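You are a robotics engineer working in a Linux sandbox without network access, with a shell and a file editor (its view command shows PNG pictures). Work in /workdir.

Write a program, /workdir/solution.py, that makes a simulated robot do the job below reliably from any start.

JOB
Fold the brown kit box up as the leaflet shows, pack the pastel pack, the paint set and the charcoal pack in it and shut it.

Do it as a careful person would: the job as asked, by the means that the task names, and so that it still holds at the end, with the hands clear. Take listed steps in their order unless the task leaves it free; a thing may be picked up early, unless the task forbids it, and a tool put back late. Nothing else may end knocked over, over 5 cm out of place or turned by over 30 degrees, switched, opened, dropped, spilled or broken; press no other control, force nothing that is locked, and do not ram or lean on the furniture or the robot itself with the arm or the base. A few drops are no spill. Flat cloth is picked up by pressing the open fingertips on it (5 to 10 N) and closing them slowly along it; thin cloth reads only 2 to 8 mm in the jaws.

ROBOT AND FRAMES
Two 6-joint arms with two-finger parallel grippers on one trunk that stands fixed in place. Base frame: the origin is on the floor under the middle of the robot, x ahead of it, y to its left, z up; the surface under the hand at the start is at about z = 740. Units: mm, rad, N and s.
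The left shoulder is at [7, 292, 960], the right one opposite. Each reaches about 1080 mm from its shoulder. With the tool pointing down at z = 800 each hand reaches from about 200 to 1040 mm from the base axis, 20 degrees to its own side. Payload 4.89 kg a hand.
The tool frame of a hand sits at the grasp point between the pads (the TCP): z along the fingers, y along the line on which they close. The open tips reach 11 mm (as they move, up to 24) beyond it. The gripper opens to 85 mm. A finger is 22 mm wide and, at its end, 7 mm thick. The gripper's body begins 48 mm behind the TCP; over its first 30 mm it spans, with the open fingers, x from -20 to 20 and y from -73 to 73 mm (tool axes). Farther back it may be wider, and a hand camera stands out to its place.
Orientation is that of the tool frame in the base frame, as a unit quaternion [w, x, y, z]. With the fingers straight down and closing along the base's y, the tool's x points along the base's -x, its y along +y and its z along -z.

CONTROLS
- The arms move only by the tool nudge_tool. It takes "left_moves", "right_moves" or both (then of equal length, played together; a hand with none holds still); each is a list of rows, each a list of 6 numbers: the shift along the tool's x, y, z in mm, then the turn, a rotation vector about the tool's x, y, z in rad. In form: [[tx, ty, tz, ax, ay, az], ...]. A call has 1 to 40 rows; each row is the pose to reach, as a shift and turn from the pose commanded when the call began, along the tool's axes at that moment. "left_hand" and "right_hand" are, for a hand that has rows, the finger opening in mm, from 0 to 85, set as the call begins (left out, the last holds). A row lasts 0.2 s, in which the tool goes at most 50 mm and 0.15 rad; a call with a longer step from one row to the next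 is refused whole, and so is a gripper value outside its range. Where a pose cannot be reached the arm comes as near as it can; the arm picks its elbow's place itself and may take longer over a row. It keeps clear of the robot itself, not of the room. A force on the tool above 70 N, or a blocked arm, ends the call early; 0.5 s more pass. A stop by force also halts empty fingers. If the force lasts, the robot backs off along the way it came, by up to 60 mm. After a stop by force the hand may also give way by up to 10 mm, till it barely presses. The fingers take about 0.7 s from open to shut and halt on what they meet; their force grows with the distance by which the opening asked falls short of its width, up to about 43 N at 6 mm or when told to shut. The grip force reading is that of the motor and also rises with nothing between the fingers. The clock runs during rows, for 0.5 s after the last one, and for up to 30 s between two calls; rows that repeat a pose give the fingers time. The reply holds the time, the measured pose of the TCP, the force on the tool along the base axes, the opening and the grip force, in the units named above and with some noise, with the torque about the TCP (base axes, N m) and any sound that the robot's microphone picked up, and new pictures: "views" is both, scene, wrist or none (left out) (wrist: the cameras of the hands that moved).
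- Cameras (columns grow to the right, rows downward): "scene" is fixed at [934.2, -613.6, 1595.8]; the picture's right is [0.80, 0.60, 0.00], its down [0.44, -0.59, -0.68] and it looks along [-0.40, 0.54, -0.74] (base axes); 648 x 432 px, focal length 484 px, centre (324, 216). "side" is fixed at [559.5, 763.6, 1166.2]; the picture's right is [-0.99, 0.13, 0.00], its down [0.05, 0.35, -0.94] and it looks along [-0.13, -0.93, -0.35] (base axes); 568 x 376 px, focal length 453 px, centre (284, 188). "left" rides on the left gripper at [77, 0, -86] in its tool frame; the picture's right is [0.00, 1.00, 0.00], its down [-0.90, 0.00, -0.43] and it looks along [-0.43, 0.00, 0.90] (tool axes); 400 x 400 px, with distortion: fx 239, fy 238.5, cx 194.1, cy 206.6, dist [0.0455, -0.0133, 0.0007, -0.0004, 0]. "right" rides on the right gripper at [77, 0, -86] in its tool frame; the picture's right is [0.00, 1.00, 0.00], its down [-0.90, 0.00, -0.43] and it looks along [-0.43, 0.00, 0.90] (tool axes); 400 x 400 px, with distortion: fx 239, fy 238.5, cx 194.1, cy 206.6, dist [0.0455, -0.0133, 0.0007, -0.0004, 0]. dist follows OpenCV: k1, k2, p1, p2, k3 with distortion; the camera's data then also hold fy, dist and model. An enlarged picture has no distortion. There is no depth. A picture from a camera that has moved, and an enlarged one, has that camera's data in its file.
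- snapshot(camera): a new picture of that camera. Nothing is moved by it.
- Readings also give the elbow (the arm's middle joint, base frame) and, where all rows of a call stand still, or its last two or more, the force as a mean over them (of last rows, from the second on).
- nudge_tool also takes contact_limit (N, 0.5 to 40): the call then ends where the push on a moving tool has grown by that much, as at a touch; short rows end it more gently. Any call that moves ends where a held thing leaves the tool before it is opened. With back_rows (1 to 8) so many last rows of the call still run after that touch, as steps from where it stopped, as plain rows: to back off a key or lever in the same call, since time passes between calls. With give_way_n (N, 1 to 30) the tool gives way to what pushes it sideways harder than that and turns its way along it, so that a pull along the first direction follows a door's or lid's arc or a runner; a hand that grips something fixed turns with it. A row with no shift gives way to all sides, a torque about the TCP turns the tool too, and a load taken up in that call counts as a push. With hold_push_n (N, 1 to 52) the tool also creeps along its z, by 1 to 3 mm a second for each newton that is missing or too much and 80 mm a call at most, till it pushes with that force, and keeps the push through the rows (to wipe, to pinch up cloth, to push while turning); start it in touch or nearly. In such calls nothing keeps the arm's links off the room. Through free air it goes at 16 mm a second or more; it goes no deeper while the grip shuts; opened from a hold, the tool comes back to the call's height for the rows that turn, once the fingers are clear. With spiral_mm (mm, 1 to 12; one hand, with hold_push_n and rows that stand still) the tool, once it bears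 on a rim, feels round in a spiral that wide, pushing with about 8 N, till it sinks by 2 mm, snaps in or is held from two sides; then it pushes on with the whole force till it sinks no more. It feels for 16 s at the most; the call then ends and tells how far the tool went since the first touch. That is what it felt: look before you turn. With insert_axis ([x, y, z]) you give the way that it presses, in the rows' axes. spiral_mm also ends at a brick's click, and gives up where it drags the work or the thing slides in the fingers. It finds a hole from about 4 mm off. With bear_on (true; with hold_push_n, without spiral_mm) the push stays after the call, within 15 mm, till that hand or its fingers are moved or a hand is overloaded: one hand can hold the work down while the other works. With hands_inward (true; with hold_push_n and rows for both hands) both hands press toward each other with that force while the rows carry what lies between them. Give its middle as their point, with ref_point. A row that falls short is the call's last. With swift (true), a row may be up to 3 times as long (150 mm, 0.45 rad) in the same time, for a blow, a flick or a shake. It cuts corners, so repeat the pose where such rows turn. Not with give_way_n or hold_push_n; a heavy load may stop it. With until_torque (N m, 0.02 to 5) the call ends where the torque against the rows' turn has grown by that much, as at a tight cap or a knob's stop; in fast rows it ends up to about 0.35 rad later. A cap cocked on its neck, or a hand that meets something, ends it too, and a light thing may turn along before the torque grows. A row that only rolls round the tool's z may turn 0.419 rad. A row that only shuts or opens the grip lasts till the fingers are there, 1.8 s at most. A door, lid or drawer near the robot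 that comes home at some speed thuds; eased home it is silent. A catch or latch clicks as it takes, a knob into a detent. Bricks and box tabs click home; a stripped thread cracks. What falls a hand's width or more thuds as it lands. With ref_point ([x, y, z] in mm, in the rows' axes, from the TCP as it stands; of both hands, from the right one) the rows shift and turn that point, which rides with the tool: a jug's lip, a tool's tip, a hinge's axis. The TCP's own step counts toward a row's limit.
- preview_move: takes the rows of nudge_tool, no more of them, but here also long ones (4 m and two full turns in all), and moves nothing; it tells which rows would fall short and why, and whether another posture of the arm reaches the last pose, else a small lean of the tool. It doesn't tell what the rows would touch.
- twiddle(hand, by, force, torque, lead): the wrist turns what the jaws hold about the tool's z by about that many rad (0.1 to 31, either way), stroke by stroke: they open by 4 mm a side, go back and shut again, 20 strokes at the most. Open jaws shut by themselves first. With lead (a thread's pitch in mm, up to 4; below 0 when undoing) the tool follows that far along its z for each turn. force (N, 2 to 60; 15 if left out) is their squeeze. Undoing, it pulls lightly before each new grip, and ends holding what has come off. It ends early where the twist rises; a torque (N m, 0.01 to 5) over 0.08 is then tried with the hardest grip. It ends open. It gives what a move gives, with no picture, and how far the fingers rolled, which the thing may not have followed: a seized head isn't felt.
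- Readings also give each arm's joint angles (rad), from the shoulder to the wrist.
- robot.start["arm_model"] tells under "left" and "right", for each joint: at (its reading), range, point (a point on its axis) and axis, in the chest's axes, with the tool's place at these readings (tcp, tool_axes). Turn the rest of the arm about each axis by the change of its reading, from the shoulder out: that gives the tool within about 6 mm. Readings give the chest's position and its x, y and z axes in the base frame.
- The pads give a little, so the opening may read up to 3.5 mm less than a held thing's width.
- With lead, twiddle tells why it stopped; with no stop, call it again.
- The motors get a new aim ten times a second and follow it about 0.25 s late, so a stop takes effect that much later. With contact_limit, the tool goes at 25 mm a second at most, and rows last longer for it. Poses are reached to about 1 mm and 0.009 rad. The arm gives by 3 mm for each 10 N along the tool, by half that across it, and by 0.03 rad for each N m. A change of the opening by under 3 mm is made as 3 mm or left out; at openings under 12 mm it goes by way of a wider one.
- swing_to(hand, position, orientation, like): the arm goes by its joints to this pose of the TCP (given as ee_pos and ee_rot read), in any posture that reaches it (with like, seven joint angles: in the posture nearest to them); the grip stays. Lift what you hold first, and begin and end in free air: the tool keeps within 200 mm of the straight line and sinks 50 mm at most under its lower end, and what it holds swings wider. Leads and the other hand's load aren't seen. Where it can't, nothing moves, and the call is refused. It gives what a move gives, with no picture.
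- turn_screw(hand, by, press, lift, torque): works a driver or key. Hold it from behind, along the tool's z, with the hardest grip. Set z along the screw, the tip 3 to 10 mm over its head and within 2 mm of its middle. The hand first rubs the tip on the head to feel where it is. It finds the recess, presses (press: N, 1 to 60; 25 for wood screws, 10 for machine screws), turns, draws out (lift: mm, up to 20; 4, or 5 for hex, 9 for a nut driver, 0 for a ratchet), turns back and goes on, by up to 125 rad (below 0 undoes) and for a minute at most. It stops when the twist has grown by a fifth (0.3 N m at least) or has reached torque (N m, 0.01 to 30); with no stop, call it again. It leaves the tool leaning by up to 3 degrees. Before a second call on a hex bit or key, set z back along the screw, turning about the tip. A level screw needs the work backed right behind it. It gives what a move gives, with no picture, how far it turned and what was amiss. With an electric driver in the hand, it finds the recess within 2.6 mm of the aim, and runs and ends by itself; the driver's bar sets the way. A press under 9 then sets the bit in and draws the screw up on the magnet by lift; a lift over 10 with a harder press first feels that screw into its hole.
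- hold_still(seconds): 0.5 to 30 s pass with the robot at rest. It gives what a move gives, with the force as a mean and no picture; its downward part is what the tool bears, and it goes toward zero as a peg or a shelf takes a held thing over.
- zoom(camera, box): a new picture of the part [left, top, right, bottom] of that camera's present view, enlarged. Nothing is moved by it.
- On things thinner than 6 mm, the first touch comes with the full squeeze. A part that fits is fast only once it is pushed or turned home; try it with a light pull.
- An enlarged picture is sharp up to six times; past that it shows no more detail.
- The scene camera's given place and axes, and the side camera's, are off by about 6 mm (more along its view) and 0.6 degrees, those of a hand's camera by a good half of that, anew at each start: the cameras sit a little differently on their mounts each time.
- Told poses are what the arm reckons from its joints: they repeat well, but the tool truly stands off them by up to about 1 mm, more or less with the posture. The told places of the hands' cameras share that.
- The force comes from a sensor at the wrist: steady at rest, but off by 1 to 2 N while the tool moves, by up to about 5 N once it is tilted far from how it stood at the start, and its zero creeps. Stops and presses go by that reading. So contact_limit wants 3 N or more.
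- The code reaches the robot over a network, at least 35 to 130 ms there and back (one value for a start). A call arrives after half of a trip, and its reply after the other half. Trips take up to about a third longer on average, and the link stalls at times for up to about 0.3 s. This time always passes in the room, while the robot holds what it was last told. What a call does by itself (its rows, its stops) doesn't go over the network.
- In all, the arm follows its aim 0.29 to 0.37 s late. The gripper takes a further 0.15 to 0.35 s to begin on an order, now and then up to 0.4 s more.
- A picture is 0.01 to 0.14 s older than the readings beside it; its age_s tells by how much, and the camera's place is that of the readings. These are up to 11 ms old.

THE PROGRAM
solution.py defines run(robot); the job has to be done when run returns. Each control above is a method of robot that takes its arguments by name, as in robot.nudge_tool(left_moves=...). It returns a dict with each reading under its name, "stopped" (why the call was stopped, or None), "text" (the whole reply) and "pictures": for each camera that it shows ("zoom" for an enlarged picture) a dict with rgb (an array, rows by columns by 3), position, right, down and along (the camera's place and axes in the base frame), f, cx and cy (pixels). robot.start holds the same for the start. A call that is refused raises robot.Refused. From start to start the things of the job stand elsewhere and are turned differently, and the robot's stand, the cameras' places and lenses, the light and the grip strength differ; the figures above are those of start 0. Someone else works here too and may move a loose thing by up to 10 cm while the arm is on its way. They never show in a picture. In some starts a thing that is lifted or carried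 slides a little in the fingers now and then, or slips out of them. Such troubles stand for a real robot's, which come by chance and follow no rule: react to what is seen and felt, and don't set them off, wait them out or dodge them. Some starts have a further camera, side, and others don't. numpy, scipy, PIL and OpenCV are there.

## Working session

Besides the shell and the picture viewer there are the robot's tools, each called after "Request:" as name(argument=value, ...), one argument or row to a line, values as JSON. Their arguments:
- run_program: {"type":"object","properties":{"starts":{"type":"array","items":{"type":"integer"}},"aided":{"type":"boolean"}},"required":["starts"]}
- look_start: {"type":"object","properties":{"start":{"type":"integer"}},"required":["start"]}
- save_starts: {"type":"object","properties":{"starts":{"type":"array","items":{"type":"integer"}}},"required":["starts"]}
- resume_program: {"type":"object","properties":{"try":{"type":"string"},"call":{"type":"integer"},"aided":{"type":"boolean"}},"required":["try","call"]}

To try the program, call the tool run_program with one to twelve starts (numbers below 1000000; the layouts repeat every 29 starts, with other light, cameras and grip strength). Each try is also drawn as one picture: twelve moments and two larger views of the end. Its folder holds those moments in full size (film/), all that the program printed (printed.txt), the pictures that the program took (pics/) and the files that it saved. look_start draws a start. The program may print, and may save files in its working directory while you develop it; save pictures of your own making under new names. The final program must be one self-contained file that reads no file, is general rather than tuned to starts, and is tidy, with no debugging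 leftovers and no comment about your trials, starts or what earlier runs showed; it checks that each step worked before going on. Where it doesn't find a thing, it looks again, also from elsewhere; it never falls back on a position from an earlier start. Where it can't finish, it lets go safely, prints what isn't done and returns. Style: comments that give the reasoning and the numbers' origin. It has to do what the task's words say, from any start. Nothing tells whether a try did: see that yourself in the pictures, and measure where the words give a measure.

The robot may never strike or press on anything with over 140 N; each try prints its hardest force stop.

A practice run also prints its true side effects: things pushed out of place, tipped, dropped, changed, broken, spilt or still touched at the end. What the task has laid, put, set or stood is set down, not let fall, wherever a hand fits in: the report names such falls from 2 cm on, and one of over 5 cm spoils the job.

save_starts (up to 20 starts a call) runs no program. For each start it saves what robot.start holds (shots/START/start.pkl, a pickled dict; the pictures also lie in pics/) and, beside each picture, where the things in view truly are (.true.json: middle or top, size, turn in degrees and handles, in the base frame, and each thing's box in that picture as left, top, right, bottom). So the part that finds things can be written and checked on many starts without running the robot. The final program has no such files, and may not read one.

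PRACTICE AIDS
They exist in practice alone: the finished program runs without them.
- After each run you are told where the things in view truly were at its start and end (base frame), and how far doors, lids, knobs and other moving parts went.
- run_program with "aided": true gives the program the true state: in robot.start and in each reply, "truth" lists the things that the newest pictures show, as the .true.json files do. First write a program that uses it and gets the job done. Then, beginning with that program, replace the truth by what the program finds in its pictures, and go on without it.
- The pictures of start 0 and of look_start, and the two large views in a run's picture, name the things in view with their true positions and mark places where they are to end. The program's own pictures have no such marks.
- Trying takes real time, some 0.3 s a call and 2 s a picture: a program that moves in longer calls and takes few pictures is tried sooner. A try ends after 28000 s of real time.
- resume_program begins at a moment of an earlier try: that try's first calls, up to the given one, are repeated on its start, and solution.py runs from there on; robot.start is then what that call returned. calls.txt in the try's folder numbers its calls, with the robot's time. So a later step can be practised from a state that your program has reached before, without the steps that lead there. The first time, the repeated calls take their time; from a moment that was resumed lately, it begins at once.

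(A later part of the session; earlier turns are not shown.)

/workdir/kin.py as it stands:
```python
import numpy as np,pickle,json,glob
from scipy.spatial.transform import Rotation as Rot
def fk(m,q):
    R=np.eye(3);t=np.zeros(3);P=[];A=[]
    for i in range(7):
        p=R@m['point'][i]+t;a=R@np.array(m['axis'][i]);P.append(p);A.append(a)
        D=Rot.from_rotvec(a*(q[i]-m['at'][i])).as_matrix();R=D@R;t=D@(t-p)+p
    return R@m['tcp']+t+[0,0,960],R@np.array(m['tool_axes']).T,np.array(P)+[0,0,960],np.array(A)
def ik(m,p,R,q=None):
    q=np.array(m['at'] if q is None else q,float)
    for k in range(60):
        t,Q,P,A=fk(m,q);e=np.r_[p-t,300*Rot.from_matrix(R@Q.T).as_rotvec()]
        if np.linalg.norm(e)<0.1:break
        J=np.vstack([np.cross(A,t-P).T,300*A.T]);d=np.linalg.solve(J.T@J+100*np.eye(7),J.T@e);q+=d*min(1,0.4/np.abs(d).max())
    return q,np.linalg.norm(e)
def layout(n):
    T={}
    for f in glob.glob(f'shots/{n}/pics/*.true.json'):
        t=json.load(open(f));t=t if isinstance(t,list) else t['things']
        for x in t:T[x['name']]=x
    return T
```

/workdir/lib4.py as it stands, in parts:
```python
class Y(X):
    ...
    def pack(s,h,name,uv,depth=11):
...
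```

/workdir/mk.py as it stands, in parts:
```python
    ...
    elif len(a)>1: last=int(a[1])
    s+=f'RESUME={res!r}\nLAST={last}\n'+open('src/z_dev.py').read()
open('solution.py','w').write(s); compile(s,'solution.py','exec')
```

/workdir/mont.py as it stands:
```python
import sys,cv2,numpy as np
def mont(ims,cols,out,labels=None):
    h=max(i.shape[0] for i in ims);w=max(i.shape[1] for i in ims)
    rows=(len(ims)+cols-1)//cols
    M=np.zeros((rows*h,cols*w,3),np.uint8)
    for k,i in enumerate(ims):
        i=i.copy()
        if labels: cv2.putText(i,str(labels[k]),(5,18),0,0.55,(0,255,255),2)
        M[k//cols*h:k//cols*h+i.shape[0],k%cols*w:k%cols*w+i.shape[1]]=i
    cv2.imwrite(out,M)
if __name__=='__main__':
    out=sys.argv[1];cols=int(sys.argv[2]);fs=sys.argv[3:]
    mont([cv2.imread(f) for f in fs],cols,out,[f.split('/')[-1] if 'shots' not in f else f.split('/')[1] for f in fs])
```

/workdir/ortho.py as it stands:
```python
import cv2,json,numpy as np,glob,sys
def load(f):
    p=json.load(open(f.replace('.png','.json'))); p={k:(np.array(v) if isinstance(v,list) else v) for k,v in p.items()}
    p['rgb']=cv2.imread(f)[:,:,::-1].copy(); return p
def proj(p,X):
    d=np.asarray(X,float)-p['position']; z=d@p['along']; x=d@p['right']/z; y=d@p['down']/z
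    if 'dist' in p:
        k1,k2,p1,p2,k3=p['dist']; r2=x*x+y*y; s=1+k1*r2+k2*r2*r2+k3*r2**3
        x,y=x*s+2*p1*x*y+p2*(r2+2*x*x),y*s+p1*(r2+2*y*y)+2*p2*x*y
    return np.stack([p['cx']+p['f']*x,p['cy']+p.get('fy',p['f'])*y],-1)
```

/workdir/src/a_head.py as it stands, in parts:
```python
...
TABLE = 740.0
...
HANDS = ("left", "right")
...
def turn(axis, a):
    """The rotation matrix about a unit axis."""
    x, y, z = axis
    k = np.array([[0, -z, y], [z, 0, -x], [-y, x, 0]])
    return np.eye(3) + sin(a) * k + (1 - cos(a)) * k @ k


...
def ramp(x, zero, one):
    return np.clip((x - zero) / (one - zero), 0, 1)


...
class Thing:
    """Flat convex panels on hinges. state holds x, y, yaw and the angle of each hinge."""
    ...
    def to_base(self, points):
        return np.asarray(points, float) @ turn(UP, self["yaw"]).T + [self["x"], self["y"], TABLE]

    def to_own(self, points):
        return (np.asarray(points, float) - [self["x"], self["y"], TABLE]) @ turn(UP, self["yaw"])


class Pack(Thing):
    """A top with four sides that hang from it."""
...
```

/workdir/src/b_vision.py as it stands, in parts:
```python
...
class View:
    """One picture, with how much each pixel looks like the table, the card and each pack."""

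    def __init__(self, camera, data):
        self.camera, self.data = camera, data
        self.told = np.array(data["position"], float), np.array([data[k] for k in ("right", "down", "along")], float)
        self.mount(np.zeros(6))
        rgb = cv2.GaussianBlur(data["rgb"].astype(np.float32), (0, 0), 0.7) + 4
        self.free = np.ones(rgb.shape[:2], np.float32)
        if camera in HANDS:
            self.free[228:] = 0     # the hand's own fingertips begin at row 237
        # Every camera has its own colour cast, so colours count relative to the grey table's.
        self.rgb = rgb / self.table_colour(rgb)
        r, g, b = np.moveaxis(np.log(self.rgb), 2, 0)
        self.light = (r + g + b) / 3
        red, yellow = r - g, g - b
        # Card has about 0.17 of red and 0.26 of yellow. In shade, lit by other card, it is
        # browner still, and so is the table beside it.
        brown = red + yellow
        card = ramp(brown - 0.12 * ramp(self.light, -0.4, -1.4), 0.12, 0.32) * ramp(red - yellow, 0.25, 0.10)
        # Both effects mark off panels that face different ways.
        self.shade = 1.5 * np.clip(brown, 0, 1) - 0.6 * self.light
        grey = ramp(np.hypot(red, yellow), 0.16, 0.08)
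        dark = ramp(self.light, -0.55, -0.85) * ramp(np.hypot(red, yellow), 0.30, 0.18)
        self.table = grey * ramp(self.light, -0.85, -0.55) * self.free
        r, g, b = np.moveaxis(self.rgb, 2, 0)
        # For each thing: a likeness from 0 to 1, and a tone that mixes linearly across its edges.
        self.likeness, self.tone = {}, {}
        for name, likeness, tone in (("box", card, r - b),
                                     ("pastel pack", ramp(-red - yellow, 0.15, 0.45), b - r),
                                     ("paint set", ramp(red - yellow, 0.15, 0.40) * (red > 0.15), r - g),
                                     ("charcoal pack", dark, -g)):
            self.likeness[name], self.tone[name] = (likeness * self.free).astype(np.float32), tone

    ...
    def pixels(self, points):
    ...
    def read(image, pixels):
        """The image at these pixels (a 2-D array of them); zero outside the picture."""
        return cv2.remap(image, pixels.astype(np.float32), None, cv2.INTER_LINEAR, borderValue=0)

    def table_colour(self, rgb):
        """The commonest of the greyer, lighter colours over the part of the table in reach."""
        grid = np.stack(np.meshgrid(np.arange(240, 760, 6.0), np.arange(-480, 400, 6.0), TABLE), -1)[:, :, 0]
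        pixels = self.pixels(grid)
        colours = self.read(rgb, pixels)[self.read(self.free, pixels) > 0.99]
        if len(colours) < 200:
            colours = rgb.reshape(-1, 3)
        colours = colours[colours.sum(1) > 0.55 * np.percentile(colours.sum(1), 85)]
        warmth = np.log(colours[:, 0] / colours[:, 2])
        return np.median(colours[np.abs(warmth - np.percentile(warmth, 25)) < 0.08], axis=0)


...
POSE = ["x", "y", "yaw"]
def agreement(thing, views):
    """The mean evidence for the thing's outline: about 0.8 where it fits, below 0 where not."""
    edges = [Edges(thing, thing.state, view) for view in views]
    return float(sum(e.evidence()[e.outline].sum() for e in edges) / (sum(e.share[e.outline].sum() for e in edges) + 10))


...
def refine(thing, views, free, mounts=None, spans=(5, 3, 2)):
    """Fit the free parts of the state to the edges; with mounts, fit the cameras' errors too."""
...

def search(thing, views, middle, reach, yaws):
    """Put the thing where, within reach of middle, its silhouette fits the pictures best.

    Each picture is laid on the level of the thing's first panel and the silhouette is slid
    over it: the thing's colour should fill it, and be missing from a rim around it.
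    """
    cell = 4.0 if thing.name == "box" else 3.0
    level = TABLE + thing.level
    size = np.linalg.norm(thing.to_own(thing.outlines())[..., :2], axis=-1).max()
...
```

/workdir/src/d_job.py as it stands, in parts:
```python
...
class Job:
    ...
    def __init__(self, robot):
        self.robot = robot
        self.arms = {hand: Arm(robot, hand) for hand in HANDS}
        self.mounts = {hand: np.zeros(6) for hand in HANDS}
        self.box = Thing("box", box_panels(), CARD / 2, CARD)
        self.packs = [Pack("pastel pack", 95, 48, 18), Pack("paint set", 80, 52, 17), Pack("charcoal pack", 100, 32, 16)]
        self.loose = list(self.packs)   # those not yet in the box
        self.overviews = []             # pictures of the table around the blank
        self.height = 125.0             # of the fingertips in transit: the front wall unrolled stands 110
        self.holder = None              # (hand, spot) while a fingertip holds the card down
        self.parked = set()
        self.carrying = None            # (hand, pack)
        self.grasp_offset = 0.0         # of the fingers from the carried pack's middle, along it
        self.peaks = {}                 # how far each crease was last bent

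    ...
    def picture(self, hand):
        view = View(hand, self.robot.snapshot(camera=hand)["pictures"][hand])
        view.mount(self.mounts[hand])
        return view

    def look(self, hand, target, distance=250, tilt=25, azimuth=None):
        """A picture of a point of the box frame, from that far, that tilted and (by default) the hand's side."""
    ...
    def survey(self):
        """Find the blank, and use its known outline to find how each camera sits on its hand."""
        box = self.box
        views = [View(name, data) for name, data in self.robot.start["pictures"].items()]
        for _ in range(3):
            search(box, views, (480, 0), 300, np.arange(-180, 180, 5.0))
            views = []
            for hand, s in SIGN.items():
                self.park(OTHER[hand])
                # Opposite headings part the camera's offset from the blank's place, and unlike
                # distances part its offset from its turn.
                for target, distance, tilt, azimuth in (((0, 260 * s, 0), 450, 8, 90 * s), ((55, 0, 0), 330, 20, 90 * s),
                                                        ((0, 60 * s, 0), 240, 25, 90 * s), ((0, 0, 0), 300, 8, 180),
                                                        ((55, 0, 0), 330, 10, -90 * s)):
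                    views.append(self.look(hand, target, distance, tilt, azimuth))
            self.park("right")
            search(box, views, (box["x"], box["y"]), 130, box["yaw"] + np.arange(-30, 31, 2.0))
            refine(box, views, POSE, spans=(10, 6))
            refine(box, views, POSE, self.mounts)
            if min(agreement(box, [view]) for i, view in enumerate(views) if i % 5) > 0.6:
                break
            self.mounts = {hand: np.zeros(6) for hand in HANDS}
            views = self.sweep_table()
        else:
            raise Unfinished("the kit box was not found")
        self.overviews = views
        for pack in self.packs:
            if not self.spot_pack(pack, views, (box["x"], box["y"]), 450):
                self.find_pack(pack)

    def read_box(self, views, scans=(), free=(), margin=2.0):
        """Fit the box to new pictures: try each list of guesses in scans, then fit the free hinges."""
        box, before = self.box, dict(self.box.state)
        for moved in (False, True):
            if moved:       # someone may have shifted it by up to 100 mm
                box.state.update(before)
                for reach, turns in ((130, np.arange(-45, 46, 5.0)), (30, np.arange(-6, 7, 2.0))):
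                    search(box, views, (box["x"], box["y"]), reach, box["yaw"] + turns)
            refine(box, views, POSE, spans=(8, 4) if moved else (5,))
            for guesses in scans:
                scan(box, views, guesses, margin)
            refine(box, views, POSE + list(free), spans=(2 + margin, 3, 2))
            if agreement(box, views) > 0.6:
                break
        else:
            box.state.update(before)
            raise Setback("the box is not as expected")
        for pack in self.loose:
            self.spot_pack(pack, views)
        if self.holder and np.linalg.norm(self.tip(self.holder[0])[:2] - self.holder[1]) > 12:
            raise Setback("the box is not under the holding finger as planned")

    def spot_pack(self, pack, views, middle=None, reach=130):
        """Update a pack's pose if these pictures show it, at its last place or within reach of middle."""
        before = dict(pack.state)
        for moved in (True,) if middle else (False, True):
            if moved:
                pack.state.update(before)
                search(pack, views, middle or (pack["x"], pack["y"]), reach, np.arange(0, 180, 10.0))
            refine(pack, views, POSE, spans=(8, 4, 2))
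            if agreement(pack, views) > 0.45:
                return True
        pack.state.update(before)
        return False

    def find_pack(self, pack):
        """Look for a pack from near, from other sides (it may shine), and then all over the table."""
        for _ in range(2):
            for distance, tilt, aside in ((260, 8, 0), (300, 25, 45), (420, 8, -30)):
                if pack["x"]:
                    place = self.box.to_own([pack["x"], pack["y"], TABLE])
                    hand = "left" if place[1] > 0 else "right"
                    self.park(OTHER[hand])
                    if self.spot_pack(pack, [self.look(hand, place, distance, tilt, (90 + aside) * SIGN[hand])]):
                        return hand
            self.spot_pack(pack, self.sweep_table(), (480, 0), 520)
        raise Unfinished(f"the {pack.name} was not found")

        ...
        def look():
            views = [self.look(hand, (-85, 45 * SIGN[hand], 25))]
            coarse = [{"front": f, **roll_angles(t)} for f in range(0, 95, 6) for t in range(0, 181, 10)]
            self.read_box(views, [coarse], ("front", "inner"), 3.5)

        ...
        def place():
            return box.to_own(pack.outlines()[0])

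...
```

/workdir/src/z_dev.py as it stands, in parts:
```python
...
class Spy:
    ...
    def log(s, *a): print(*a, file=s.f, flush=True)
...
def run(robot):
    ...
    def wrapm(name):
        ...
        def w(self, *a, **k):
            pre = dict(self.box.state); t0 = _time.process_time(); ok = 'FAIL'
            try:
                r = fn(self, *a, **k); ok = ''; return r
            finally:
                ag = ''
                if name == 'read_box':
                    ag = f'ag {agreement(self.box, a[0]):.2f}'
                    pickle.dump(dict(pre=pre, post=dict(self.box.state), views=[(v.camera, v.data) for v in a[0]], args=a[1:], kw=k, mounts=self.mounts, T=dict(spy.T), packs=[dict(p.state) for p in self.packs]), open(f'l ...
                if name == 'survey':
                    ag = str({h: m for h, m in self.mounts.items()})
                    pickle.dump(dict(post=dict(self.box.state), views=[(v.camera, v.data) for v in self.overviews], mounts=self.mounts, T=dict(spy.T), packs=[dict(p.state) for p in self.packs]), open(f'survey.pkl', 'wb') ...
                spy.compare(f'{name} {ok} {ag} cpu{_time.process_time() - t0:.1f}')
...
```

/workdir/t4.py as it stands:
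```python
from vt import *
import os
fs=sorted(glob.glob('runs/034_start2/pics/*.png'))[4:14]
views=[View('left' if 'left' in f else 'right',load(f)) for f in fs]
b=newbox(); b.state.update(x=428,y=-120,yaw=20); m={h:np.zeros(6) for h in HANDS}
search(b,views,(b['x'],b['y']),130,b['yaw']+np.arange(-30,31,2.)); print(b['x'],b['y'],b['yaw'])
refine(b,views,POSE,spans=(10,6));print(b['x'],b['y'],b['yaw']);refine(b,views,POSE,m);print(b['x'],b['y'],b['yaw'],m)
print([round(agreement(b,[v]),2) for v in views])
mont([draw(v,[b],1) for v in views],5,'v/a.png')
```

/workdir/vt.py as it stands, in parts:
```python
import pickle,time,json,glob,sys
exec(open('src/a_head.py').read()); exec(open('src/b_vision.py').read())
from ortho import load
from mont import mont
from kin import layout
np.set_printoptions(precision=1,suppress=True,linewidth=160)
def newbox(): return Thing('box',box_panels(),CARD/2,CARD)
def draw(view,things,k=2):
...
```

View /workdir/v/a.png

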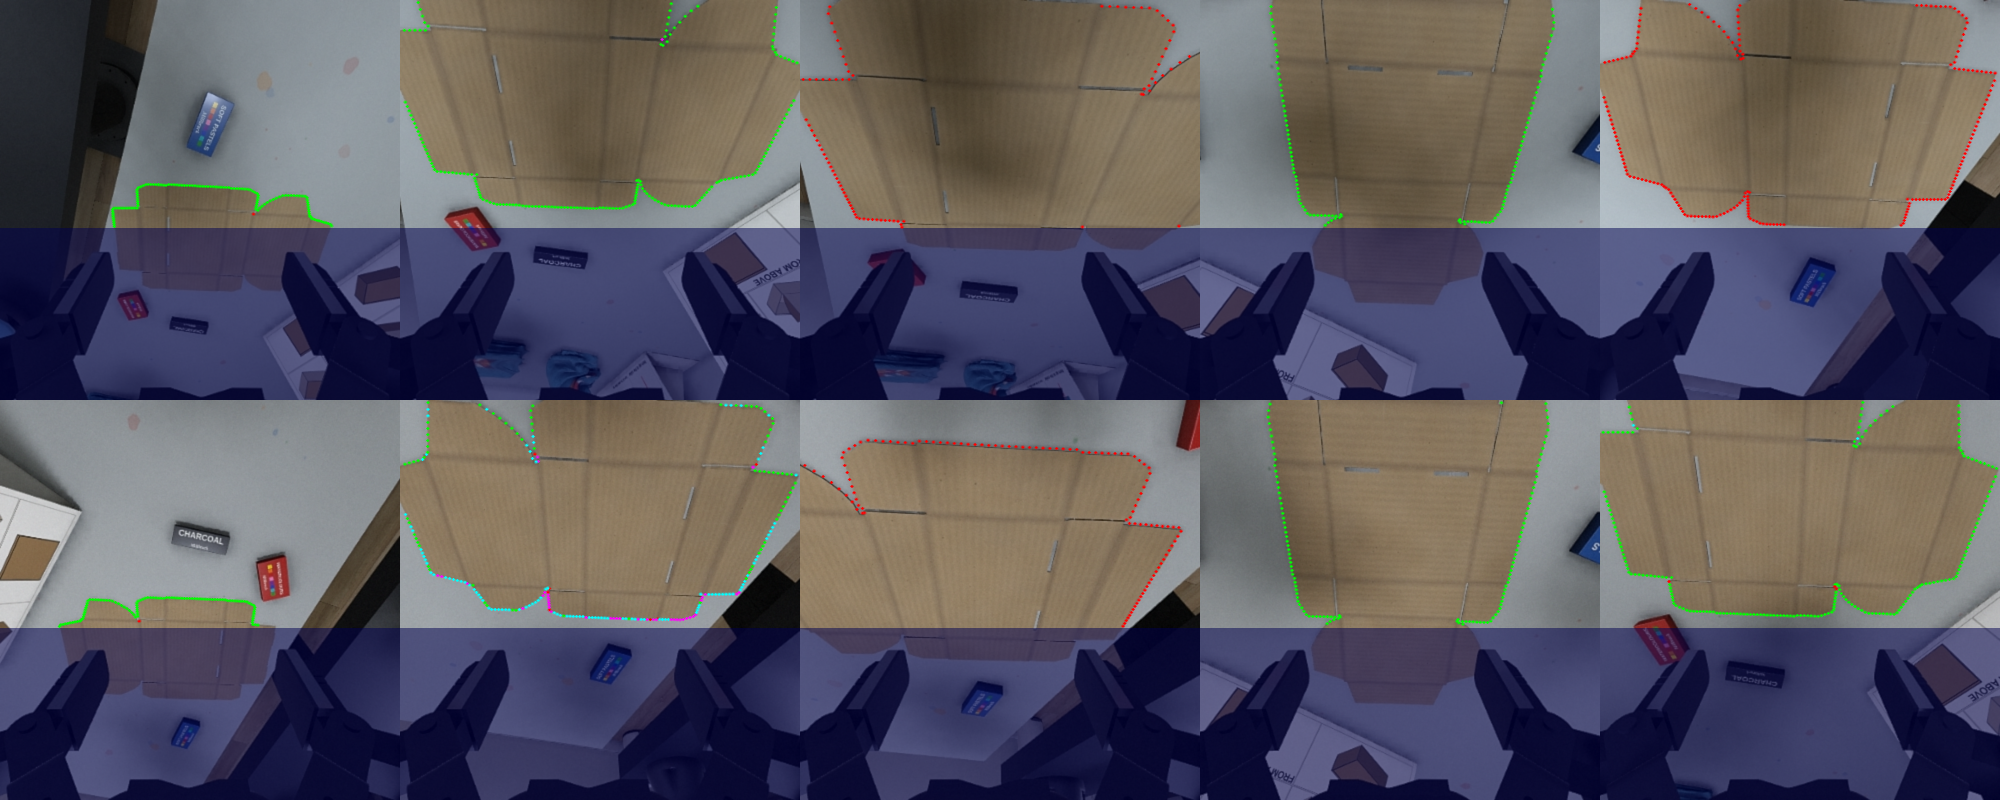

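```bash
cd /workdir; cat >> t4.py <<'E'
for f in sorted(glob.glob('runs/034_start2/pics/*.png'))[:22]:
    cam=f.split('_')[-1][:-4]; v=View(cam,load(f)); rgb=cv2.GaussianBlur(v.data['rgb'].astype(np.float32),(0,0),0.7)+4
    g=np.stack(np.meshgrid(np.arange(-170,280,6.),np.arange(-80,80,6.),1.6),-1)[:,:,0]; px=v.pixels(b.to_base(g)); ok=v.read(v.free,px)>.99
    card=np.percentile(v.read(rgb,px)[ok],80,axis=0) if ok.sum() else np.ones(3)
    g=np.stack(np.meshgrid(np.arange(-170,280,6.),np.r_[np.arange(-200,-145,6.),np.arange(145,200,6.)],0),-1)[:,:,0]; px=v.pixels(b.to_base(g)); ok=v.read(v.free,px)>.99
    tab=np.percentile(v.read(rgb,px)[ok],70,axis=0) if ok.sum() else np.ones(3)
    print(f[-14:],v.table_colour(rgb),'card',card,(100*card/card[1]).round(),'table',tab,(100*tab/tab[1]).round())
E
python3 t4.py | tail -22
```

```text
s/000_left.png [136.3 144.3 149.4] card [134.4 119.7  96.3] [112. 100.  80.] table [136.9 145.  150. ] [ 94. 100. 103.]
/000_right.png [168.7 174.3 178.9] card [154.3 135.3 110.6] [114. 100.  82.] table [175.7 181.5 186.6] [ 97. 100. 103.]
/000_scene.png [134.  139.4 141.6] card [135.1 118.6  94.1] [114. 100.  79.] table [138.9 144.1 146.7] [ 96. 100. 102.]
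s/000_side.png [110.2 113.9 115.5] card [110.3  96.1  76.2] [115. 100.  79.] table [109.3 110.1 111.5] [ 99. 100. 101.]
s/006_left.png [142.4 150.7 156.7] card [132.9 119.5  96.7] [111. 100.  81.] table [143.7 152.2 158.2] [ 94. 100. 104.]
s/009_left.png [149.2 157.7 163.2] card [137.8 122.5  98.9] [112. 100.  81.] table [147.1 154.7 160.2] [ 95. 100. 104.]
s/013_left.png [127.5 113.2  91.8] card [137.  122.3  98.7] [112. 100.  81.] table [1. 1. 1.] [100. 100. 100.]
s/016_left.png [132.9 140.9 145.8] card [122.8 108.2  87. ] [114. 100.  80.] table [135.5 143.9 149.1] [ 94. 100. 104.]
s/020_left.png [134.  118.3  94.9] card [146.  129.6 104.9] [113. 100.  81.] table [176.5 187.2 195.3] [ 94. 100. 104.]
/026_right.png [152.  157.1 161.3] card [152.2 133.1 107.5] [114. 100.  81.] table [161.9 167.  171.2] [ 97. 100. 103.]
/030_right.png [141.6 133.  121.5] card [146.9 128.1 102.5] [115. 100.  80.] table [154.5 159.5 163.8] [ 97. 100. 103.]
/033_right.png [147.2 128.3 102.5] card [151.7 132.5 105.9] [115. 100.  80.] table [138.7 142.2 145.7] [ 98. 100. 102.]
/037_right.png [126.  130.2 132.9] card [145.1 126.8 101.6] [114. 100.  80.] table [140.6 145.6 149.1] [ 97. 100. 102.]
/040_right.png [133.1 128.9 119.4] card [143.2 125.   99.9] [115. 100.  80.] table [132.5 135.8 138.7] [ 98. 100. 102.]
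s/046_left.png [151.5 160.5 166.7] card [137.6 122.   98.4] [113. 100.  81.] table [156.6 165.8 171.8] [ 94. 100. 104.]
s/050_left.png [136.4 144.4 149.6] card [138.  123.2  99.3] [112. 100.  81.] table [144.3 152.7 158. ] [ 94. 100. 103.]
s/053_left.png [132.3 140.1 145. ] card [147.3 131.9 107.3] [112. 100.  81.] table [150.9 160.1 166.6] [ 94. 100. 104.]
s/057_left.png [142.2 150.8 156.9] card [155.3 139.3 113.5] [111. 100.  81.] table [158.  167.6 174.3] [ 94. 100. 104.]
/063_right.png [133.  137.6 140.5] card [144.9 126.5 101.6] [115. 100.  80.] table [147.4 152.2 156.1] [ 97. 100. 103.]
/066_right.png [137.8 141.9 144.9] card [143.6 125.4 100.4] [115. 100.  80.] table [143.2 148.1 151.8] [ 97. 100. 102.]
/070_right.png [158.4 163.7 167.8] card [157.1 137.2 110.2] [114. 100.  80.] table [164.1 169.5 173.9] [ 97. 100. 103.]
/073_right.png [146.4 151.3 155.1] card [149.2 130.4 104.7] [114. 100.  80.] table [153.7 158.8 163.1] [ 97. 100. 103.]
```

```bash
cd /workdir; cat > t5.py <<'E'
from vt import *
# table colour of start pictures against the true table pixels
for n in range(29):
    S=pickle.load(open(f'shots/{n}/start.pkl','rb')); T=layout(n); t=T['brown kit box']; out=[]
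    b=newbox(); b.state.update(x=t['centre'][0],y=t['centre'][1],yaw=t['yaw']+90)
    for cam,d in S['pictures'].items():
        v=View(cam,d); rgb=cv2.GaussianBlur(v.data['rgb'].astype(np.float32),(0,0),0.7)+4
        g=np.stack(np.meshgrid(np.arange(240,760,6.),np.arange(-480,400,6.),TABLE),-1)[:,:,0]; o=b.to_own(g); px=v.pixels(g)
        ok=(v.read(v.free,px)>.99); bare=ok&((np.abs(o[...,1])>145)|(o[...,0]>290))
        c=v.table_colour(rgb); tab=np.median(v.read(rgb,px)[bare],axis=0) if bare.sum() else np.ones(3)
        out.append(f"{cam[:2]} {np.log(c[0]/c[2]):5.2f}/{np.log(tab[0]/tab[2]):5.2f} {c[1]:3.0f}/{tab[1]:3.0f} {bare.sum()/max(ok.sum(),1):.2f}")
    print(n,*out,sep=' | ')
E
python3 t5.py
```

```text
0 | sc  0.02/ 0.02 151/145 0.64 | ri -0.00/-0.00 154/154 0.60 | le -0.02/-0.02 141/141 0.56 | si  0.10/ 0.11 131/129 0.60
1 | sc  0.03/ 0.03 123/121 0.72 | ri -0.06/-0.06 155/154 0.81 | le -0.08/-0.08 124/123 0.57 | si -0.03/-0.03 126/123 0.66
2 | sc -0.05/-0.05 139/139 0.64 | ri -0.06/-0.06 174/175 0.77 | le -0.09/-0.09 144/146 0.58 | si -0.05/-0.04 114/113 0.69
3 | sc -0.07/-0.07 144/143 0.67 | ri -0.04/-0.03 155/154 0.96 | le -0.06/-0.06 140/142 0.48 | si -0.02/-0.02 140/139 0.67
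4 | sc  0.03/ 0.03 139/137 0.67 | ri -0.04/-0.04 139/139 1.00 | le -0.08/-0.08 152/153 0.47 | si -0.05/-0.05 131/130 0.66
5 | sc  0.07/ 0.07 118/117 0.68 | ri  0.04/ 0.05 153/152 0.80 | le  0.08/ 0.07 129/131 0.49 | si  0.00/ 0.01 128/127 0.65
6 | sc  0.03/ 0.03 158/155 0.70 | ri -0.02/-0.02 176/175 0.84 | le -0.00/-0.00 131/131 0.52 | si -0.09/-0.09 160/157 0.65
7 | sc -0.09/-0.09 149/144 0.69 | ri -0.03/-0.03 144/144 1.00 | le  0.07/ 0.07 127/127 0.55 | si  0.04/ 0.04 149/148 0.69
8 | sc -0.07/-0.06 173/162 0.58 | ri -0.11/-0.10 195/190 0.65 | le -0.05/-0.06 142/141 0.24 | si -0.08/-0.07 143/132 0.66
9 | sc -0.10/-0.11 161/161 0.72 | ri -0.04/-0.04 176/174 0.95 | le -0.02/-0.02 141/139 0.70 | si -0.04/-0.04 147/146 0.72
10 | sc -0.01/-0.01 157/147 0.64 | ri -0.00/-0.00 132/131 0.75 | le  0.02/ 0.02 100/ 99 0.56 | si -0.05/-0.05 155/148 0.60
11 | sc -0.10/-0.09 181/174 0.65 | ri -0.03/-0.02 186/182 0.60 | le -0.05/-0.05 172/170 0.54 | si -0.07/-0.07 155/152 0.64
12 | sc -0.05/-0.05 135/132 0.65 | ri -0.08/-0.07 133/130 0.47 | le -0.13/-0.12 135/135 0.64 | si -0.05/-0.05 135/133 0.61
13 | sc  0.01/ 0.02 175/175 0.69 | ri -0.02/-0.02 169/169 0.80 | le -0.02/-0.02 190/192 0.47 | si  0.01/ 0.01 156/154 0.65
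14 | sc  0.02/ 0.02 157/156 0.67 | ri -0.05/-0.04 143/143 0.90 | le -0.05/-0.06 140/141 0.54 | si -0.04/-0.04 157/155 0.68
15 | sc -0.03/-0.03 165/162 0.59 | ri -0.04/-0.04 180/180 1.00 | le -0.04/-0.05 182/182 0.50 | si -0.00/-0.00 173/171 0.60
16 | sc -0.06/-0.07 152/150 0.61 | ri -0.01/-0.01 164/164 1.00 | le -0.02/-0.02 155/156 0.52 | si -0.01/-0.01 138/137 0.66
17 | sc -0.13/-0.12 137/136 0.72 | ri -0.04/-0.04 196/196 1.00 | le -0.05/-0.05 154/155 0.57 | si -0.14/-0.14 162/161 0.72
18 | sc -0.01/-0.01 141/140 0.73 | ri -0.09/-0.09 138/138 0.64 | le  0.02/ 0.02 170/171 0.60 | si -0.10/-0.09 145/144 0.70
19 | sc  0.02/ 0.02 170/169 0.66 | ri -0.03/-0.03 176/175 0.86 | le -0.03/-0.03 153/155 0.52 | si -0.03/-0.03 161/160 0.67
20 | sc -0.02/-0.02 125/123 0.72 | ri -0.06/-0.06 153/153 0.80 | le -0.02/-0.02 133/133 0.66 | si -0.03/-0.03 136/135 0.72
21 | sc  0.03/ 0.01 135/131 0.68 | ri -0.00/-0.00 121/120 0.91 | le  0.31/ 0.31 124/124 0.56 | si -0.03/-0.03 148/146 0.69
22 | sc -0.05/-0.05 145/143 0.72 | ri -0.06/-0.06 170/168 0.82 | le -0.10/-0.09 157/157 0.62 | si -0.04/-0.04 132/131 0.72
23 | sc -0.05/-0.04 147/139 0.65 | ri -0.06/-0.06 154/154 0.60 | le -0.12/-0.12 128/130 0.64 | si -0.08/-0.07 148/144 0.61
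24 | sc -0.01/-0.01 137/135 0.65 | ri -0.06/-0.06 133/131 0.72 | le -0.05/-0.05 137/138 0.47 | si  0.03/ 0.03 151/149 0.63
25 | sc  0.03/ 0.03 143/137 0.65 | ri  0.01/ 0.02 153/152 0.84 | le  0.01/ 0.01 141/141 0.43 | si  0.01/ 0.02 141/134 0.66
26 | sc -0.05/-0.04 147/142 0.67 | ri  0.03/ 0.03 167/167 0.75 | le  0.06/ 0.06 158/157 0.65 | si  0.06/ 0.07 145/142 0.67
27 | sc  0.02/ 0.02 154/151 0.65 | ri -0.12/-0.12 169/168 0.71 | le -0.01/-0.01 136/137 0.44 | si -0.03/-0.03 164/162 0.61
28 | sc -0.08/-0.08 174/173 0.62 | ri -0.11/-0.12 168/166 0.72 | le -0.20/-0.20 139/140 0.50 | si -0.15/-0.15 162/160 0.57
```

```bash
cd /workdir; python3 mont.py v/a.png 4 shots/21/pics/000_left.png shots/21/pics/000_right.png shots/28/pics/000_left.png shots/8/pics/000_left.png shots/10/pics/000_left.png shots/10/pics/000_right.png shots/0/pics/000_left.png shots/0/pics/000_right.png
```

```text
(no output)
```

View /workdir/v/a.png

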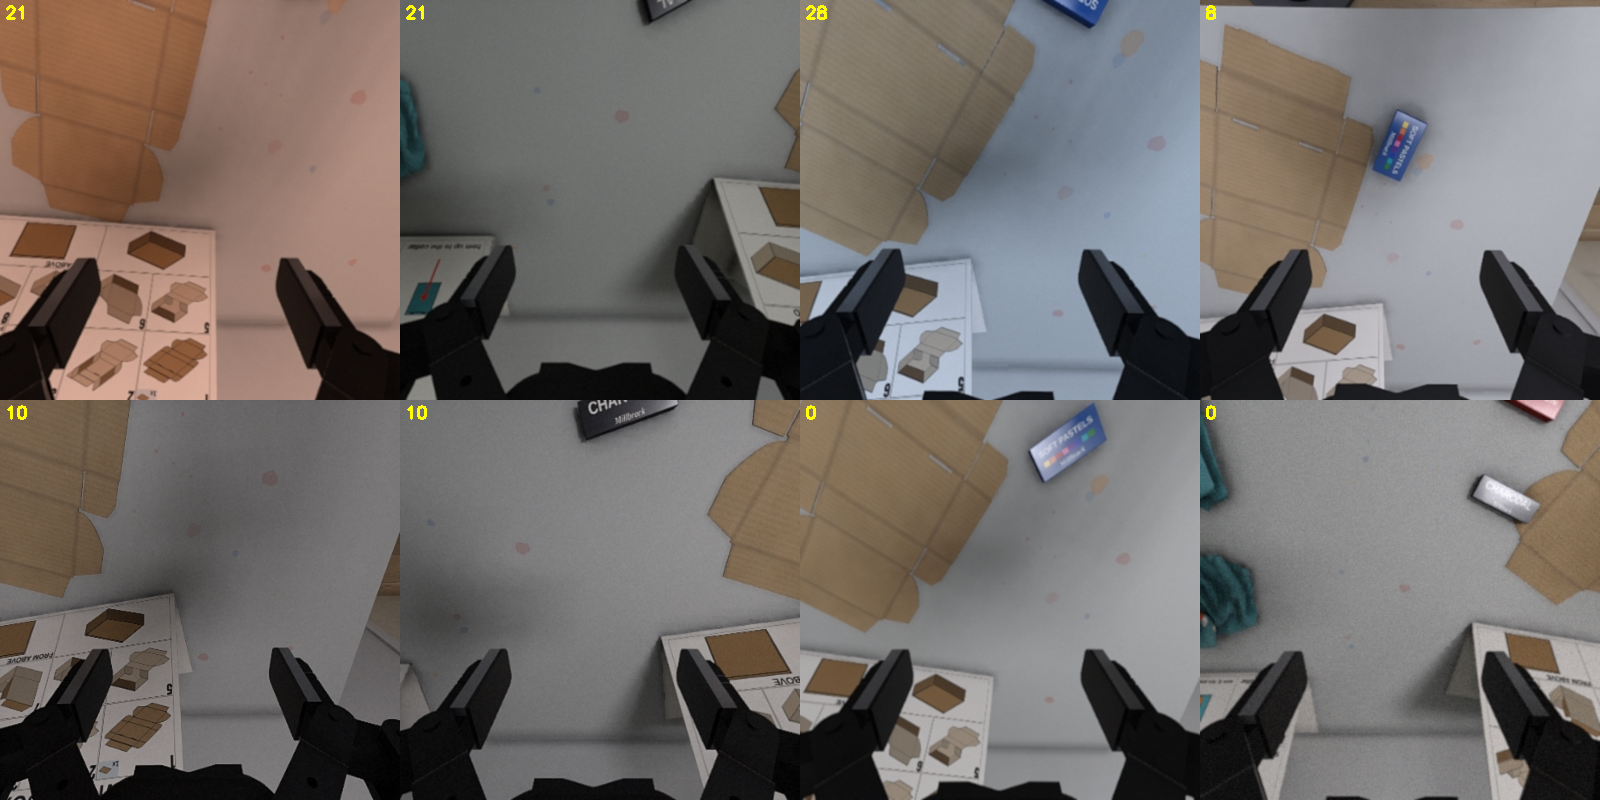

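```bash
cd /workdir; python3 - <<'E'
s=open('src/b_vision.py').read()
s=s.replace('''    def __init__(self, camera, data):
        self.camera, self.data = camera, data
''','''    def __init__(self, camera, data, white=None):
        """white: the table's colour in this camera; left out, this picture has to show mostly table."""
        self.camera, self.data = camera, data
''')
s=s.replace('''        self.rgb = rgb / self.table_colour(rgb)
''','''        self.white = self.table_colour(rgb) if white is None else white
        self.rgb = rgb / self.white
''')
s=s.replace("np.percentile(warmth, 25)","np.percentile(warmth, 15)")
open('src/b_vision.py','w').write(s)
s=open('src/d_job.py').read()
s=s.replace('''        view = View(hand, self.robot.snapshot(camera=hand)["pictures"][hand])
''','''        view = View(hand, self.robot.snapshot(camera=hand)["pictures"][hand], self.whites.get(hand))
        self.whites[hand] = view.white
''')
s=s.replace('''        self.box = Thing("box"''','''        self.whites = {}                # the table's colour in each hand's first, high picture
        self.box = Thing("box"''')
open('src/d_job.py','w').write(s)
s=open('src/z_dev.py').read()
s=s.replace("(v.camera, v.data)","(v.camera, v.data, v.white)")
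open('src/z_dev.py','w').write(s)
E
cat > t4.py <<'E'
from vt import *
import os
fs=sorted(glob.glob('runs/034_start2/pics/*.png'))[4:14]
W={};views=[]
for f in fs:
    c='left' if 'left' in f else 'right'; v=View(c,load(f),W.get(c)); W[c]=v.white; views.append(v)
b=newbox(); b.state.update(x=428,y=-120,yaw=20); m={h:np.zeros(6) for h in HANDS}
search(b,views,(b['x'],b['y']),130,b['yaw']+np.arange(-30,31,2.)); print(b['x'],b['y'],b['yaw'])
refine(b,views,POSE,spans=(10,6));print(b['x'],b['y'],b['yaw']);refine(b,views,POSE,m);print(b['x'],b['y'],b['yaw'],m)
print([round(agreement(b,[v]),2) for v in views])
P=[Pack("pastel pack", 95, 48, 18), Pack("paint set", 80, 52, 17), Pack("charcoal pack", 100, 32, 16)]; T=layout(2)
for p in P:
    t0=time.time();sc=search(p,views,(b['x'],b['y']),450,np.arange(0,180,10.)); refine(p,views,POSE,spans=(8,4,2)); print(p.name,sc,np.array([p['x'],p['y'],p['yaw']]),T[p.name]['centre'],T[p.name]['yaw']%180,agreement(p,views),[round(agreement(p,[v]),2) for v in views],time.time()-t0)
mont([draw(v,[b]+P,2)[:470] for v in (views[0],views[1],views[5],views[7])],2,'v/a.png')
E
python3 t4.py
```

```text
424.0 -108.0 18.0
424.8799744971069 -108.32467486549123 17.380343216672816
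424.3558011752036 -109.17562651392085 17.343716376390677 {'left': array([-2.1, -1. , -0.1,  0.1,  0. , -0. ]), 'right': array([ 1.8, -2.7, -1.2,  0.1,  0.1, -0.2])}
[0.9, 0.93, 0.87, 0.9, 0.94, 0.9, 0.94, 0.9, 0.9, 0.93]
pastel pack 1.3985129594802856 [358.4 137.6  88.2] [359.0, 138.0, 749.0] 88.0 0.7518403741455991 [0.64, 0.0, 0.0, 0.57, 0.0, 0.0, 0.0, 0.0, 0.62, 0.0] 0.2935457229614258
paint set 2.282120704650879 [ 342.6 -334.6  125.7] [342.0, -332.0, 748.0] 124.0 0.8699071533246516 [0.0, 0.67, 0.0, 0.0, 0.0, 0.79, 0.0, 0.47, 0.0, 0.6] 0.27950596809387207
charcoal pack 1.5716503858566284 [186.4 -79.3  24.8] [499.0, -355.0, 748.0] 8.0 -0.22999475073695771 [-0.17, 0.0, 0.0, 0.0, -0.15, 0.0, -0.27, 0.0, 0.0, 0.0] 0.27800703048706055
```

View /workdir/v/a.png

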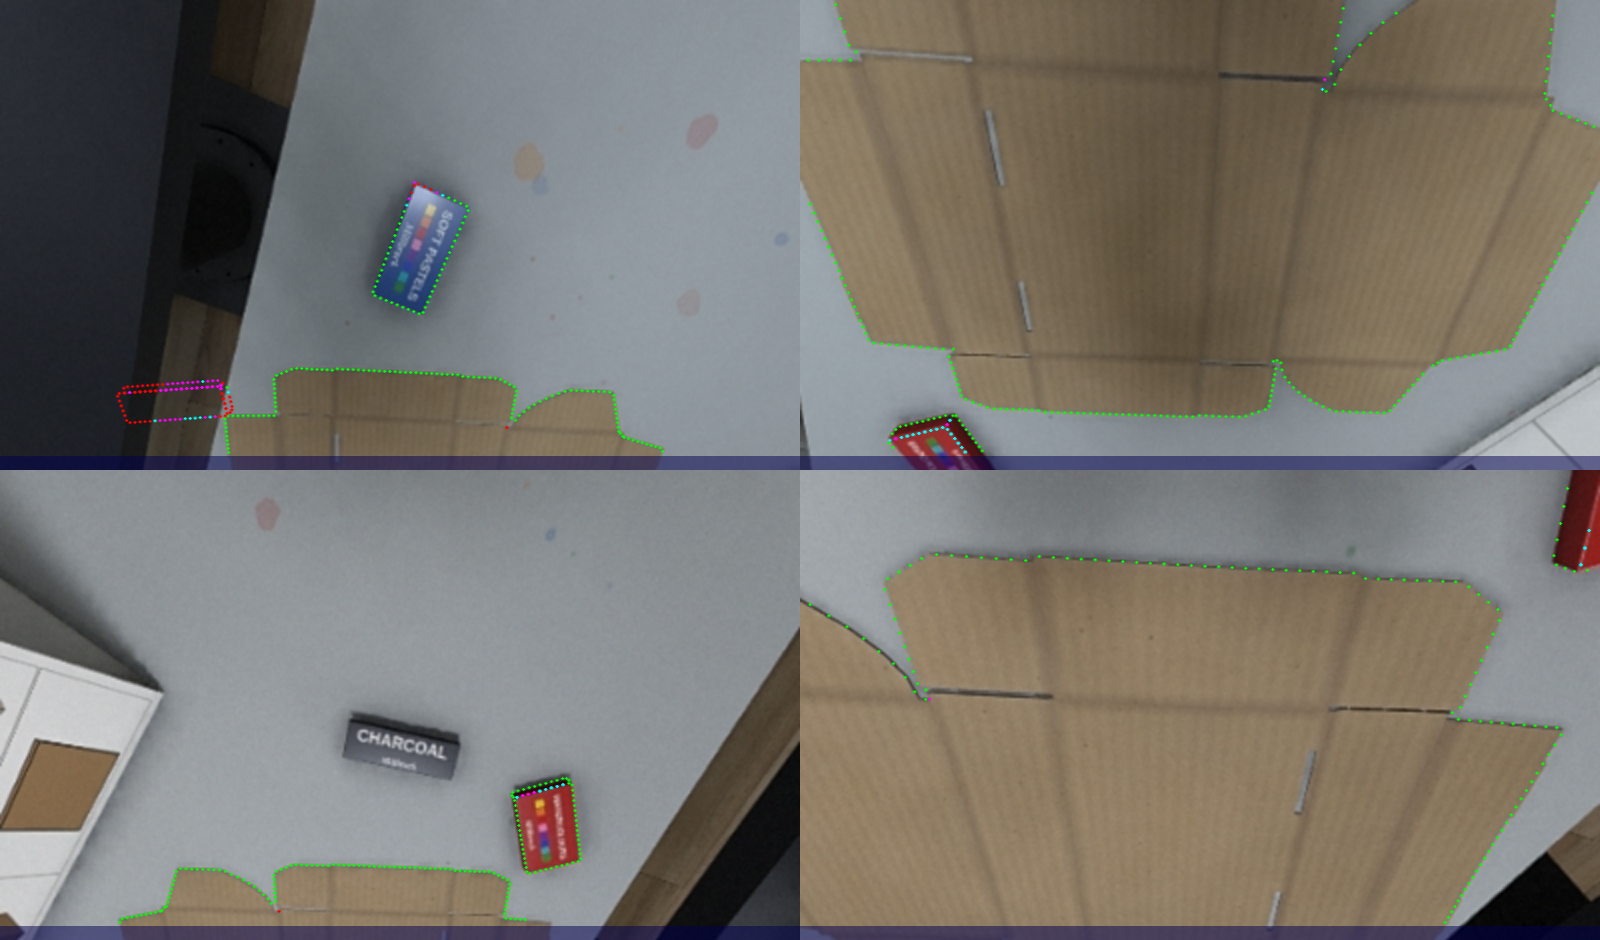

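```bash
cd /workdir; python3 - <<'E'
s=open('src/b_vision.py').read()
s=s.replace('''        dark = ramp(self.light, -0.55, -0.85) * ramp(np.hypot(red, yellow), 0.30, 0.18)
        self.table = grey * ramp(self.light, -0.85, -0.55) * self.free
''','''        # Dark means darker than what lies within 70 mm, which a broad shadow or the floor is not.
        size = int(70 * data["f"] / max(self.place[2] - TABLE, 100))
        around = cv2.morphologyEx(self.light, cv2.MORPH_CLOSE, np.ones((size, size)))
        dark = ramp(self.light - np.minimum(around, 0.1), -0.25, -0.55) * ramp(np.hypot(red, yellow), 0.30, 0.18)
        self.table = grey * (1 - dark) * ramp(self.light, -0.85, -0.55) * self.free
''')
i=s.index('def search(')
s=s[:i]+'''def search(thing, views, middle, reach, yaws, count=1):
    """The count poses, within reach of middle, in which the thing's silhouette fits the pictures best.

    Each picture is laid on the level of the thing's first panel and the silhouette is slid
    over it: the thing's colour should fill it, and be missing from a rim around it.
    """
    cell = 4.0 if thing.name == "box" else 3.0
    level = TABLE + thing.level
    size = np.linalg.norm(thing.to_own(thing.outlines())[..., :2], axis=-1).max()
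    half, moves = int(1.25 * size / cell) + 8, int(reach / cell)
    axis = np.arange(-half - moves, half + moves + 1) * cell
    grid = np.stack(np.meshgrid(middle[0] + axis, middle[1] + axis, level), -1)[:, :, 0]
    maps = []
    for view in views:
        pixels = view.pixels(grid)
        mine = cv2.morphologyEx(view.read(view.likeness[thing.name], pixels), cv2.MORPH_CLOSE, np.ones((5, 5)))
        maps.append(mine - 0.5 * (1 - mine) * view.read(view.free, pixels))
    scores = np.zeros((len(yaws), 2 * moves + 1, 2 * moves + 1), np.float32)
    for score, yaw in zip(scores, yaws):
        outlines = thing.outlines({**thing.state, "x": middle[0], "y": middle[1], "yaw": yaw})
        for view, seen in zip(views, maps):
            rays = outlines - view.place
            shadow = view.place + rays * (level - view.place[2]) / np.minimum(rays[..., 2:], -1.0)
            shape = np.zeros((2 * half + 1,) * 2, np.uint8)
            for outline in shadow:
                cv2.fillConvexPoly(shape, np.int32(16 * ((outline[:, :2] - middle) / cell + half)), 1, shift=4)
            rim = cv2.dilate(shape, np.ones((11, 11))) - cv2.dilate(shape, np.ones((3, 3)))
            template = shape / max(shape.sum(), 1) - 0.7 * rim / max(rim.sum(), 1)
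            score += cv2.matchTemplate(seen, template.astype(np.float32), cv2.TM_CCORR)
    poses = []
    for _ in range(count):
        k, row, col = np.unravel_index(scores.argmax(), scores.shape)
        poses.append(dict(x=middle[0] + (col - moves) * cell, y=middle[1] + (row - moves) * cell, yaw=yaws[k]))
        scores[:, max(row - 12, 0):row + 13, max(col - 12, 0):col + 13] = -np.inf
    return poses


'''
open('src/b_vision.py','w').write(s)
s=open('src/d_job.py').read()
s=s.replace("search(box, views, (480, 0), 300, np.arange(-180, 180, 5.0))","box.state.update(*search(box, views, (480, 0), 300, np.arange(-180, 180, 5.0)))")
s=s.replace('''search(box, views, (box["x"], box["y"]), 130, box["yaw"] + np.arange(-30, 31, 2.0))''','''box.state.update(*search(box, views, (box["x"], box["y"]), 130, box["yaw"] + np.arange(-30, 31, 2.0)))''')
s=s.replace('''search(box, views, (box["x"], box["y"]), reach, box["yaw"] + turns)''','''box.state.update(*search(box, views, (box["x"], box["y"]), reach, box["yaw"] + turns))''')
s=s.replace('''                # Opposite headings part the camera's offset from the blank's place, and unlike
                # distances part its offset from its turn.
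                for target, distance, tilt, azimuth in (((0, 260 * s, 0), 450, 8, 90 * s), ((55, 0, 0), 330, 20, 90 * s),
                                                        ((0, 60 * s, 0), 240, 25, 90 * s), ((0, 0, 0), 300, 8, 180),
                                                        ((55, 0, 0), 330, 10, -90 * s)):
                    views.append(self.look(hand, target, distance, tilt, azimuth))
''','''                # Opposite headings part the camera's offset from the blank's place, and unlike
                # distances part its offset from its turn. The first and the last are for the packs.
                for target, distance, tilt, azimuth in (((0, 260 * s, 0), 450, 8, 90 * s), ((55, 0, 0), 330, 20, 90 * s),
                                                        ((0, 60 * s, 0), 240, 25, 90 * s), ((0, 0, 0), 300, 8, 180),
                                                        ((55, 0, 0), 330, 10, -90 * s), ((0, 220 * s, 0), 430, 30, -90 * s)):
                    views.append(self.look(hand, target, distance, tilt, azimuth))
''')
s=s.replace("for i, view in enumerate(views) if i % 5) > 0.6","for i, view in enumerate(views) if 0 < i % 6 < 5) > 0.6")
i=s.index("    def spot_pack(");j=s.index("    def find_pack(")
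s=s[:i]+'''    def spot_pack(self, pack, views, middle=None, reach=130):
        """Update a pack's pose if these pictures show it, at its last place or within reach of middle."""
        before = dict(pack.state)

        def fitted(pose):
            pack.state.update(pose)
            refine(pack, views, POSE, spans=(8, 4, 2))
            # Glare spoils single pictures, so the best one counts.
            return max(agreement(pack, [view]) for view in views), dict(pack.state)

        score, pose = (0, None) if middle else fitted(before)
        if score < 0.45:
            guesses = search(pack, views, middle or (before["x"], before["y"]), reach, np.arange(0, 180, 10.0), 4)
            score, pose = max(map(fitted, guesses), key=lambda fit: fit[0])
        pack.state.update(pose if score >= 0.45 else before)
        return score >= 0.45

'''+s[j:]
s=s.replace("((260, 8, 0), (300, 25, 45), (420, 8, -30))","((280, 25, 0), (260, 8, 0), (300, 35, 45), (300, 35, -45), (420, 20, 180))")
open('src/d_job.py','w').write(s)
E
cat > t4.py <<'E'
from vt import *
import os
fs=sorted(glob.glob('runs/034_start2/pics/*.png'))[4:14]
W={};views=[]
for f in fs:
    c='left' if 'left' in f else 'right'; v=View(c,load(f),W.get(c)); W[c]=v.white; views.append(v)
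b=newbox(); b.state.update(x=428,y=-120,yaw=20); m={h:np.zeros(6) for h in HANDS}
b.state.update(*search(b,views,(b['x'],b['y']),130,b['yaw']+np.arange(-30,31,2.))); print(b['x'],b['y'],b['yaw'])
refine(b,views,POSE,spans=(10,6));print(b['x'],b['y'],b['yaw']);refine(b,views,POSE,m);print(b['x'],b['y'],b['yaw'],m)
print([round(agreement(b,[v]),2) for v in views])
P=[Pack("pastel pack", 95, 48, 18), Pack("paint set", 80, 52, 17), Pack("charcoal pack", 100, 32, 16)]; T=layout(2)
for p in P:
  for g in search(p,views,(b['x'],b['y']),450,np.arange(0,180,10.),4)[::-1]:
    p.state.update(g); refine(p,views,POSE,spans=(8,4,2)); print(p.name,np.array([p['x'],p['y'],p['yaw']]),T[p.name]['centre'],T[p.name]['yaw']%180,[round(agreement(p,[v]),2) for v in views])
mont([draw(v,[b]+P,2)[:470] for v in (views[0],views[5])]+[cv2.resize(np.uint8(255*np.dstack([v.likeness['charcoal pack'],v.table*0.5,v.likeness['paint set']])),None,fx=2,fy=2)[:470] for v in (views[0],views[5])],2,'v/a.png')
E
python3 t4.py
```

```text
424.0 -108.0 18.0
424.8799744971069 -108.32467486549123 17.380343216672816
424.3558011752036 -109.17562651392085 17.343716376390677 {'left': array([-2.1, -1. , -0.1,  0.1,  0. , -0. ]), 'right': array([ 1.8, -2.7, -1.2,  0.1,  0.1, -0.2])}
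[0.9, 0.93, 0.87, 0.9, 0.94, 0.9, 0.94, 0.9, 0.9, 0.93]
pastel pack [739.4  -7.2 130. ] [359.0, 138.0, 749.0] 88.0 [0.0, -0.3, 0.0, 0.0, -0.24, 0.0, -0.27, 0.0, 0.0, -0.35]
pastel pack [328.   92.3  27.5] [359.0, 138.0, 749.0] 88.0 [-0.25, 0.0, 0.0, -0.08, 0.0, 0.0, 0.0, 0.0, -0.09, 0.0]
pastel pack [357.1  91.2  89.1] [359.0, 138.0, 749.0] 88.0 [0.1, 0.0, 0.0, -0.14, 0.0, 0.0, 0.0, 0.0, -0.12, 0.0]
pastel pack [358.4 137.6  88.2] [359.0, 138.0, 749.0] 88.0 [0.64, 0.0, 0.0, 0.57, 0.0, 0.0, 0.0, 0.0, 0.62, 0.0]
paint set [ 211.4 -220.2   40. ] [342.0, -332.0, 748.0] 124.0 [0.0, -0.23, -0.26, 0.0, -0.07, 0.0, -0.18, -0.2, 0.0, -0.18]
paint set [ 310.  -319.3   48.3] [342.0, -332.0, 748.0] 124.0 [0.0, -0.17, 0.0, 0.0, -0.19, -0.34, 0.0, -0.02, 0.0, -0.13]
paint set [ 317.8 -298.6  124.3] [342.0, -332.0, 748.0] 124.0 [0.0, -0.07, 0.0, 0.0, -0.28, -0.06, -0.27, -0.06, 0.0, -0.22]
paint set [ 342.6 -334.6  125.7] [342.0, -332.0, 748.0] 124.0 [0.0, 0.67, 0.0, 0.0, 0.0, 0.79, 0.0, 0.47, 0.0, 0.6]
charcoal pack [187.5 -38.2 154.6] [499.0, -355.0, 748.0] 8.0 [-0.02, 0.0, 0.0, 0.0, -0.1, 0.0, -0.02, 0.0, 0.0, 0.0]
charcoal pack [ 499.9 -364.4    8. ] [499.0, -355.0, 748.0] 8.0 [0.0, 0.0, 0.0, 0.0, 0.0, 0.55, 0.0, 0.0, 0.0, 0.0]
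charcoal pack [ 212.2 -124.2   90.1] [499.0, -355.0, 748.0] 8.0 [0.0, 0.0, 0.0, 0.0, 0.05, 0.0, 0.11, 0.33, 0.0, 0.0]
charcoal pack [212.3 -89.   89.8] [499.0, -355.0, 748.0] 8.0 [-0.0, 0.0, 0.0, 0.0, 0.2, 0.0, 0.27, 0.05, 0.0, 0.0]
```

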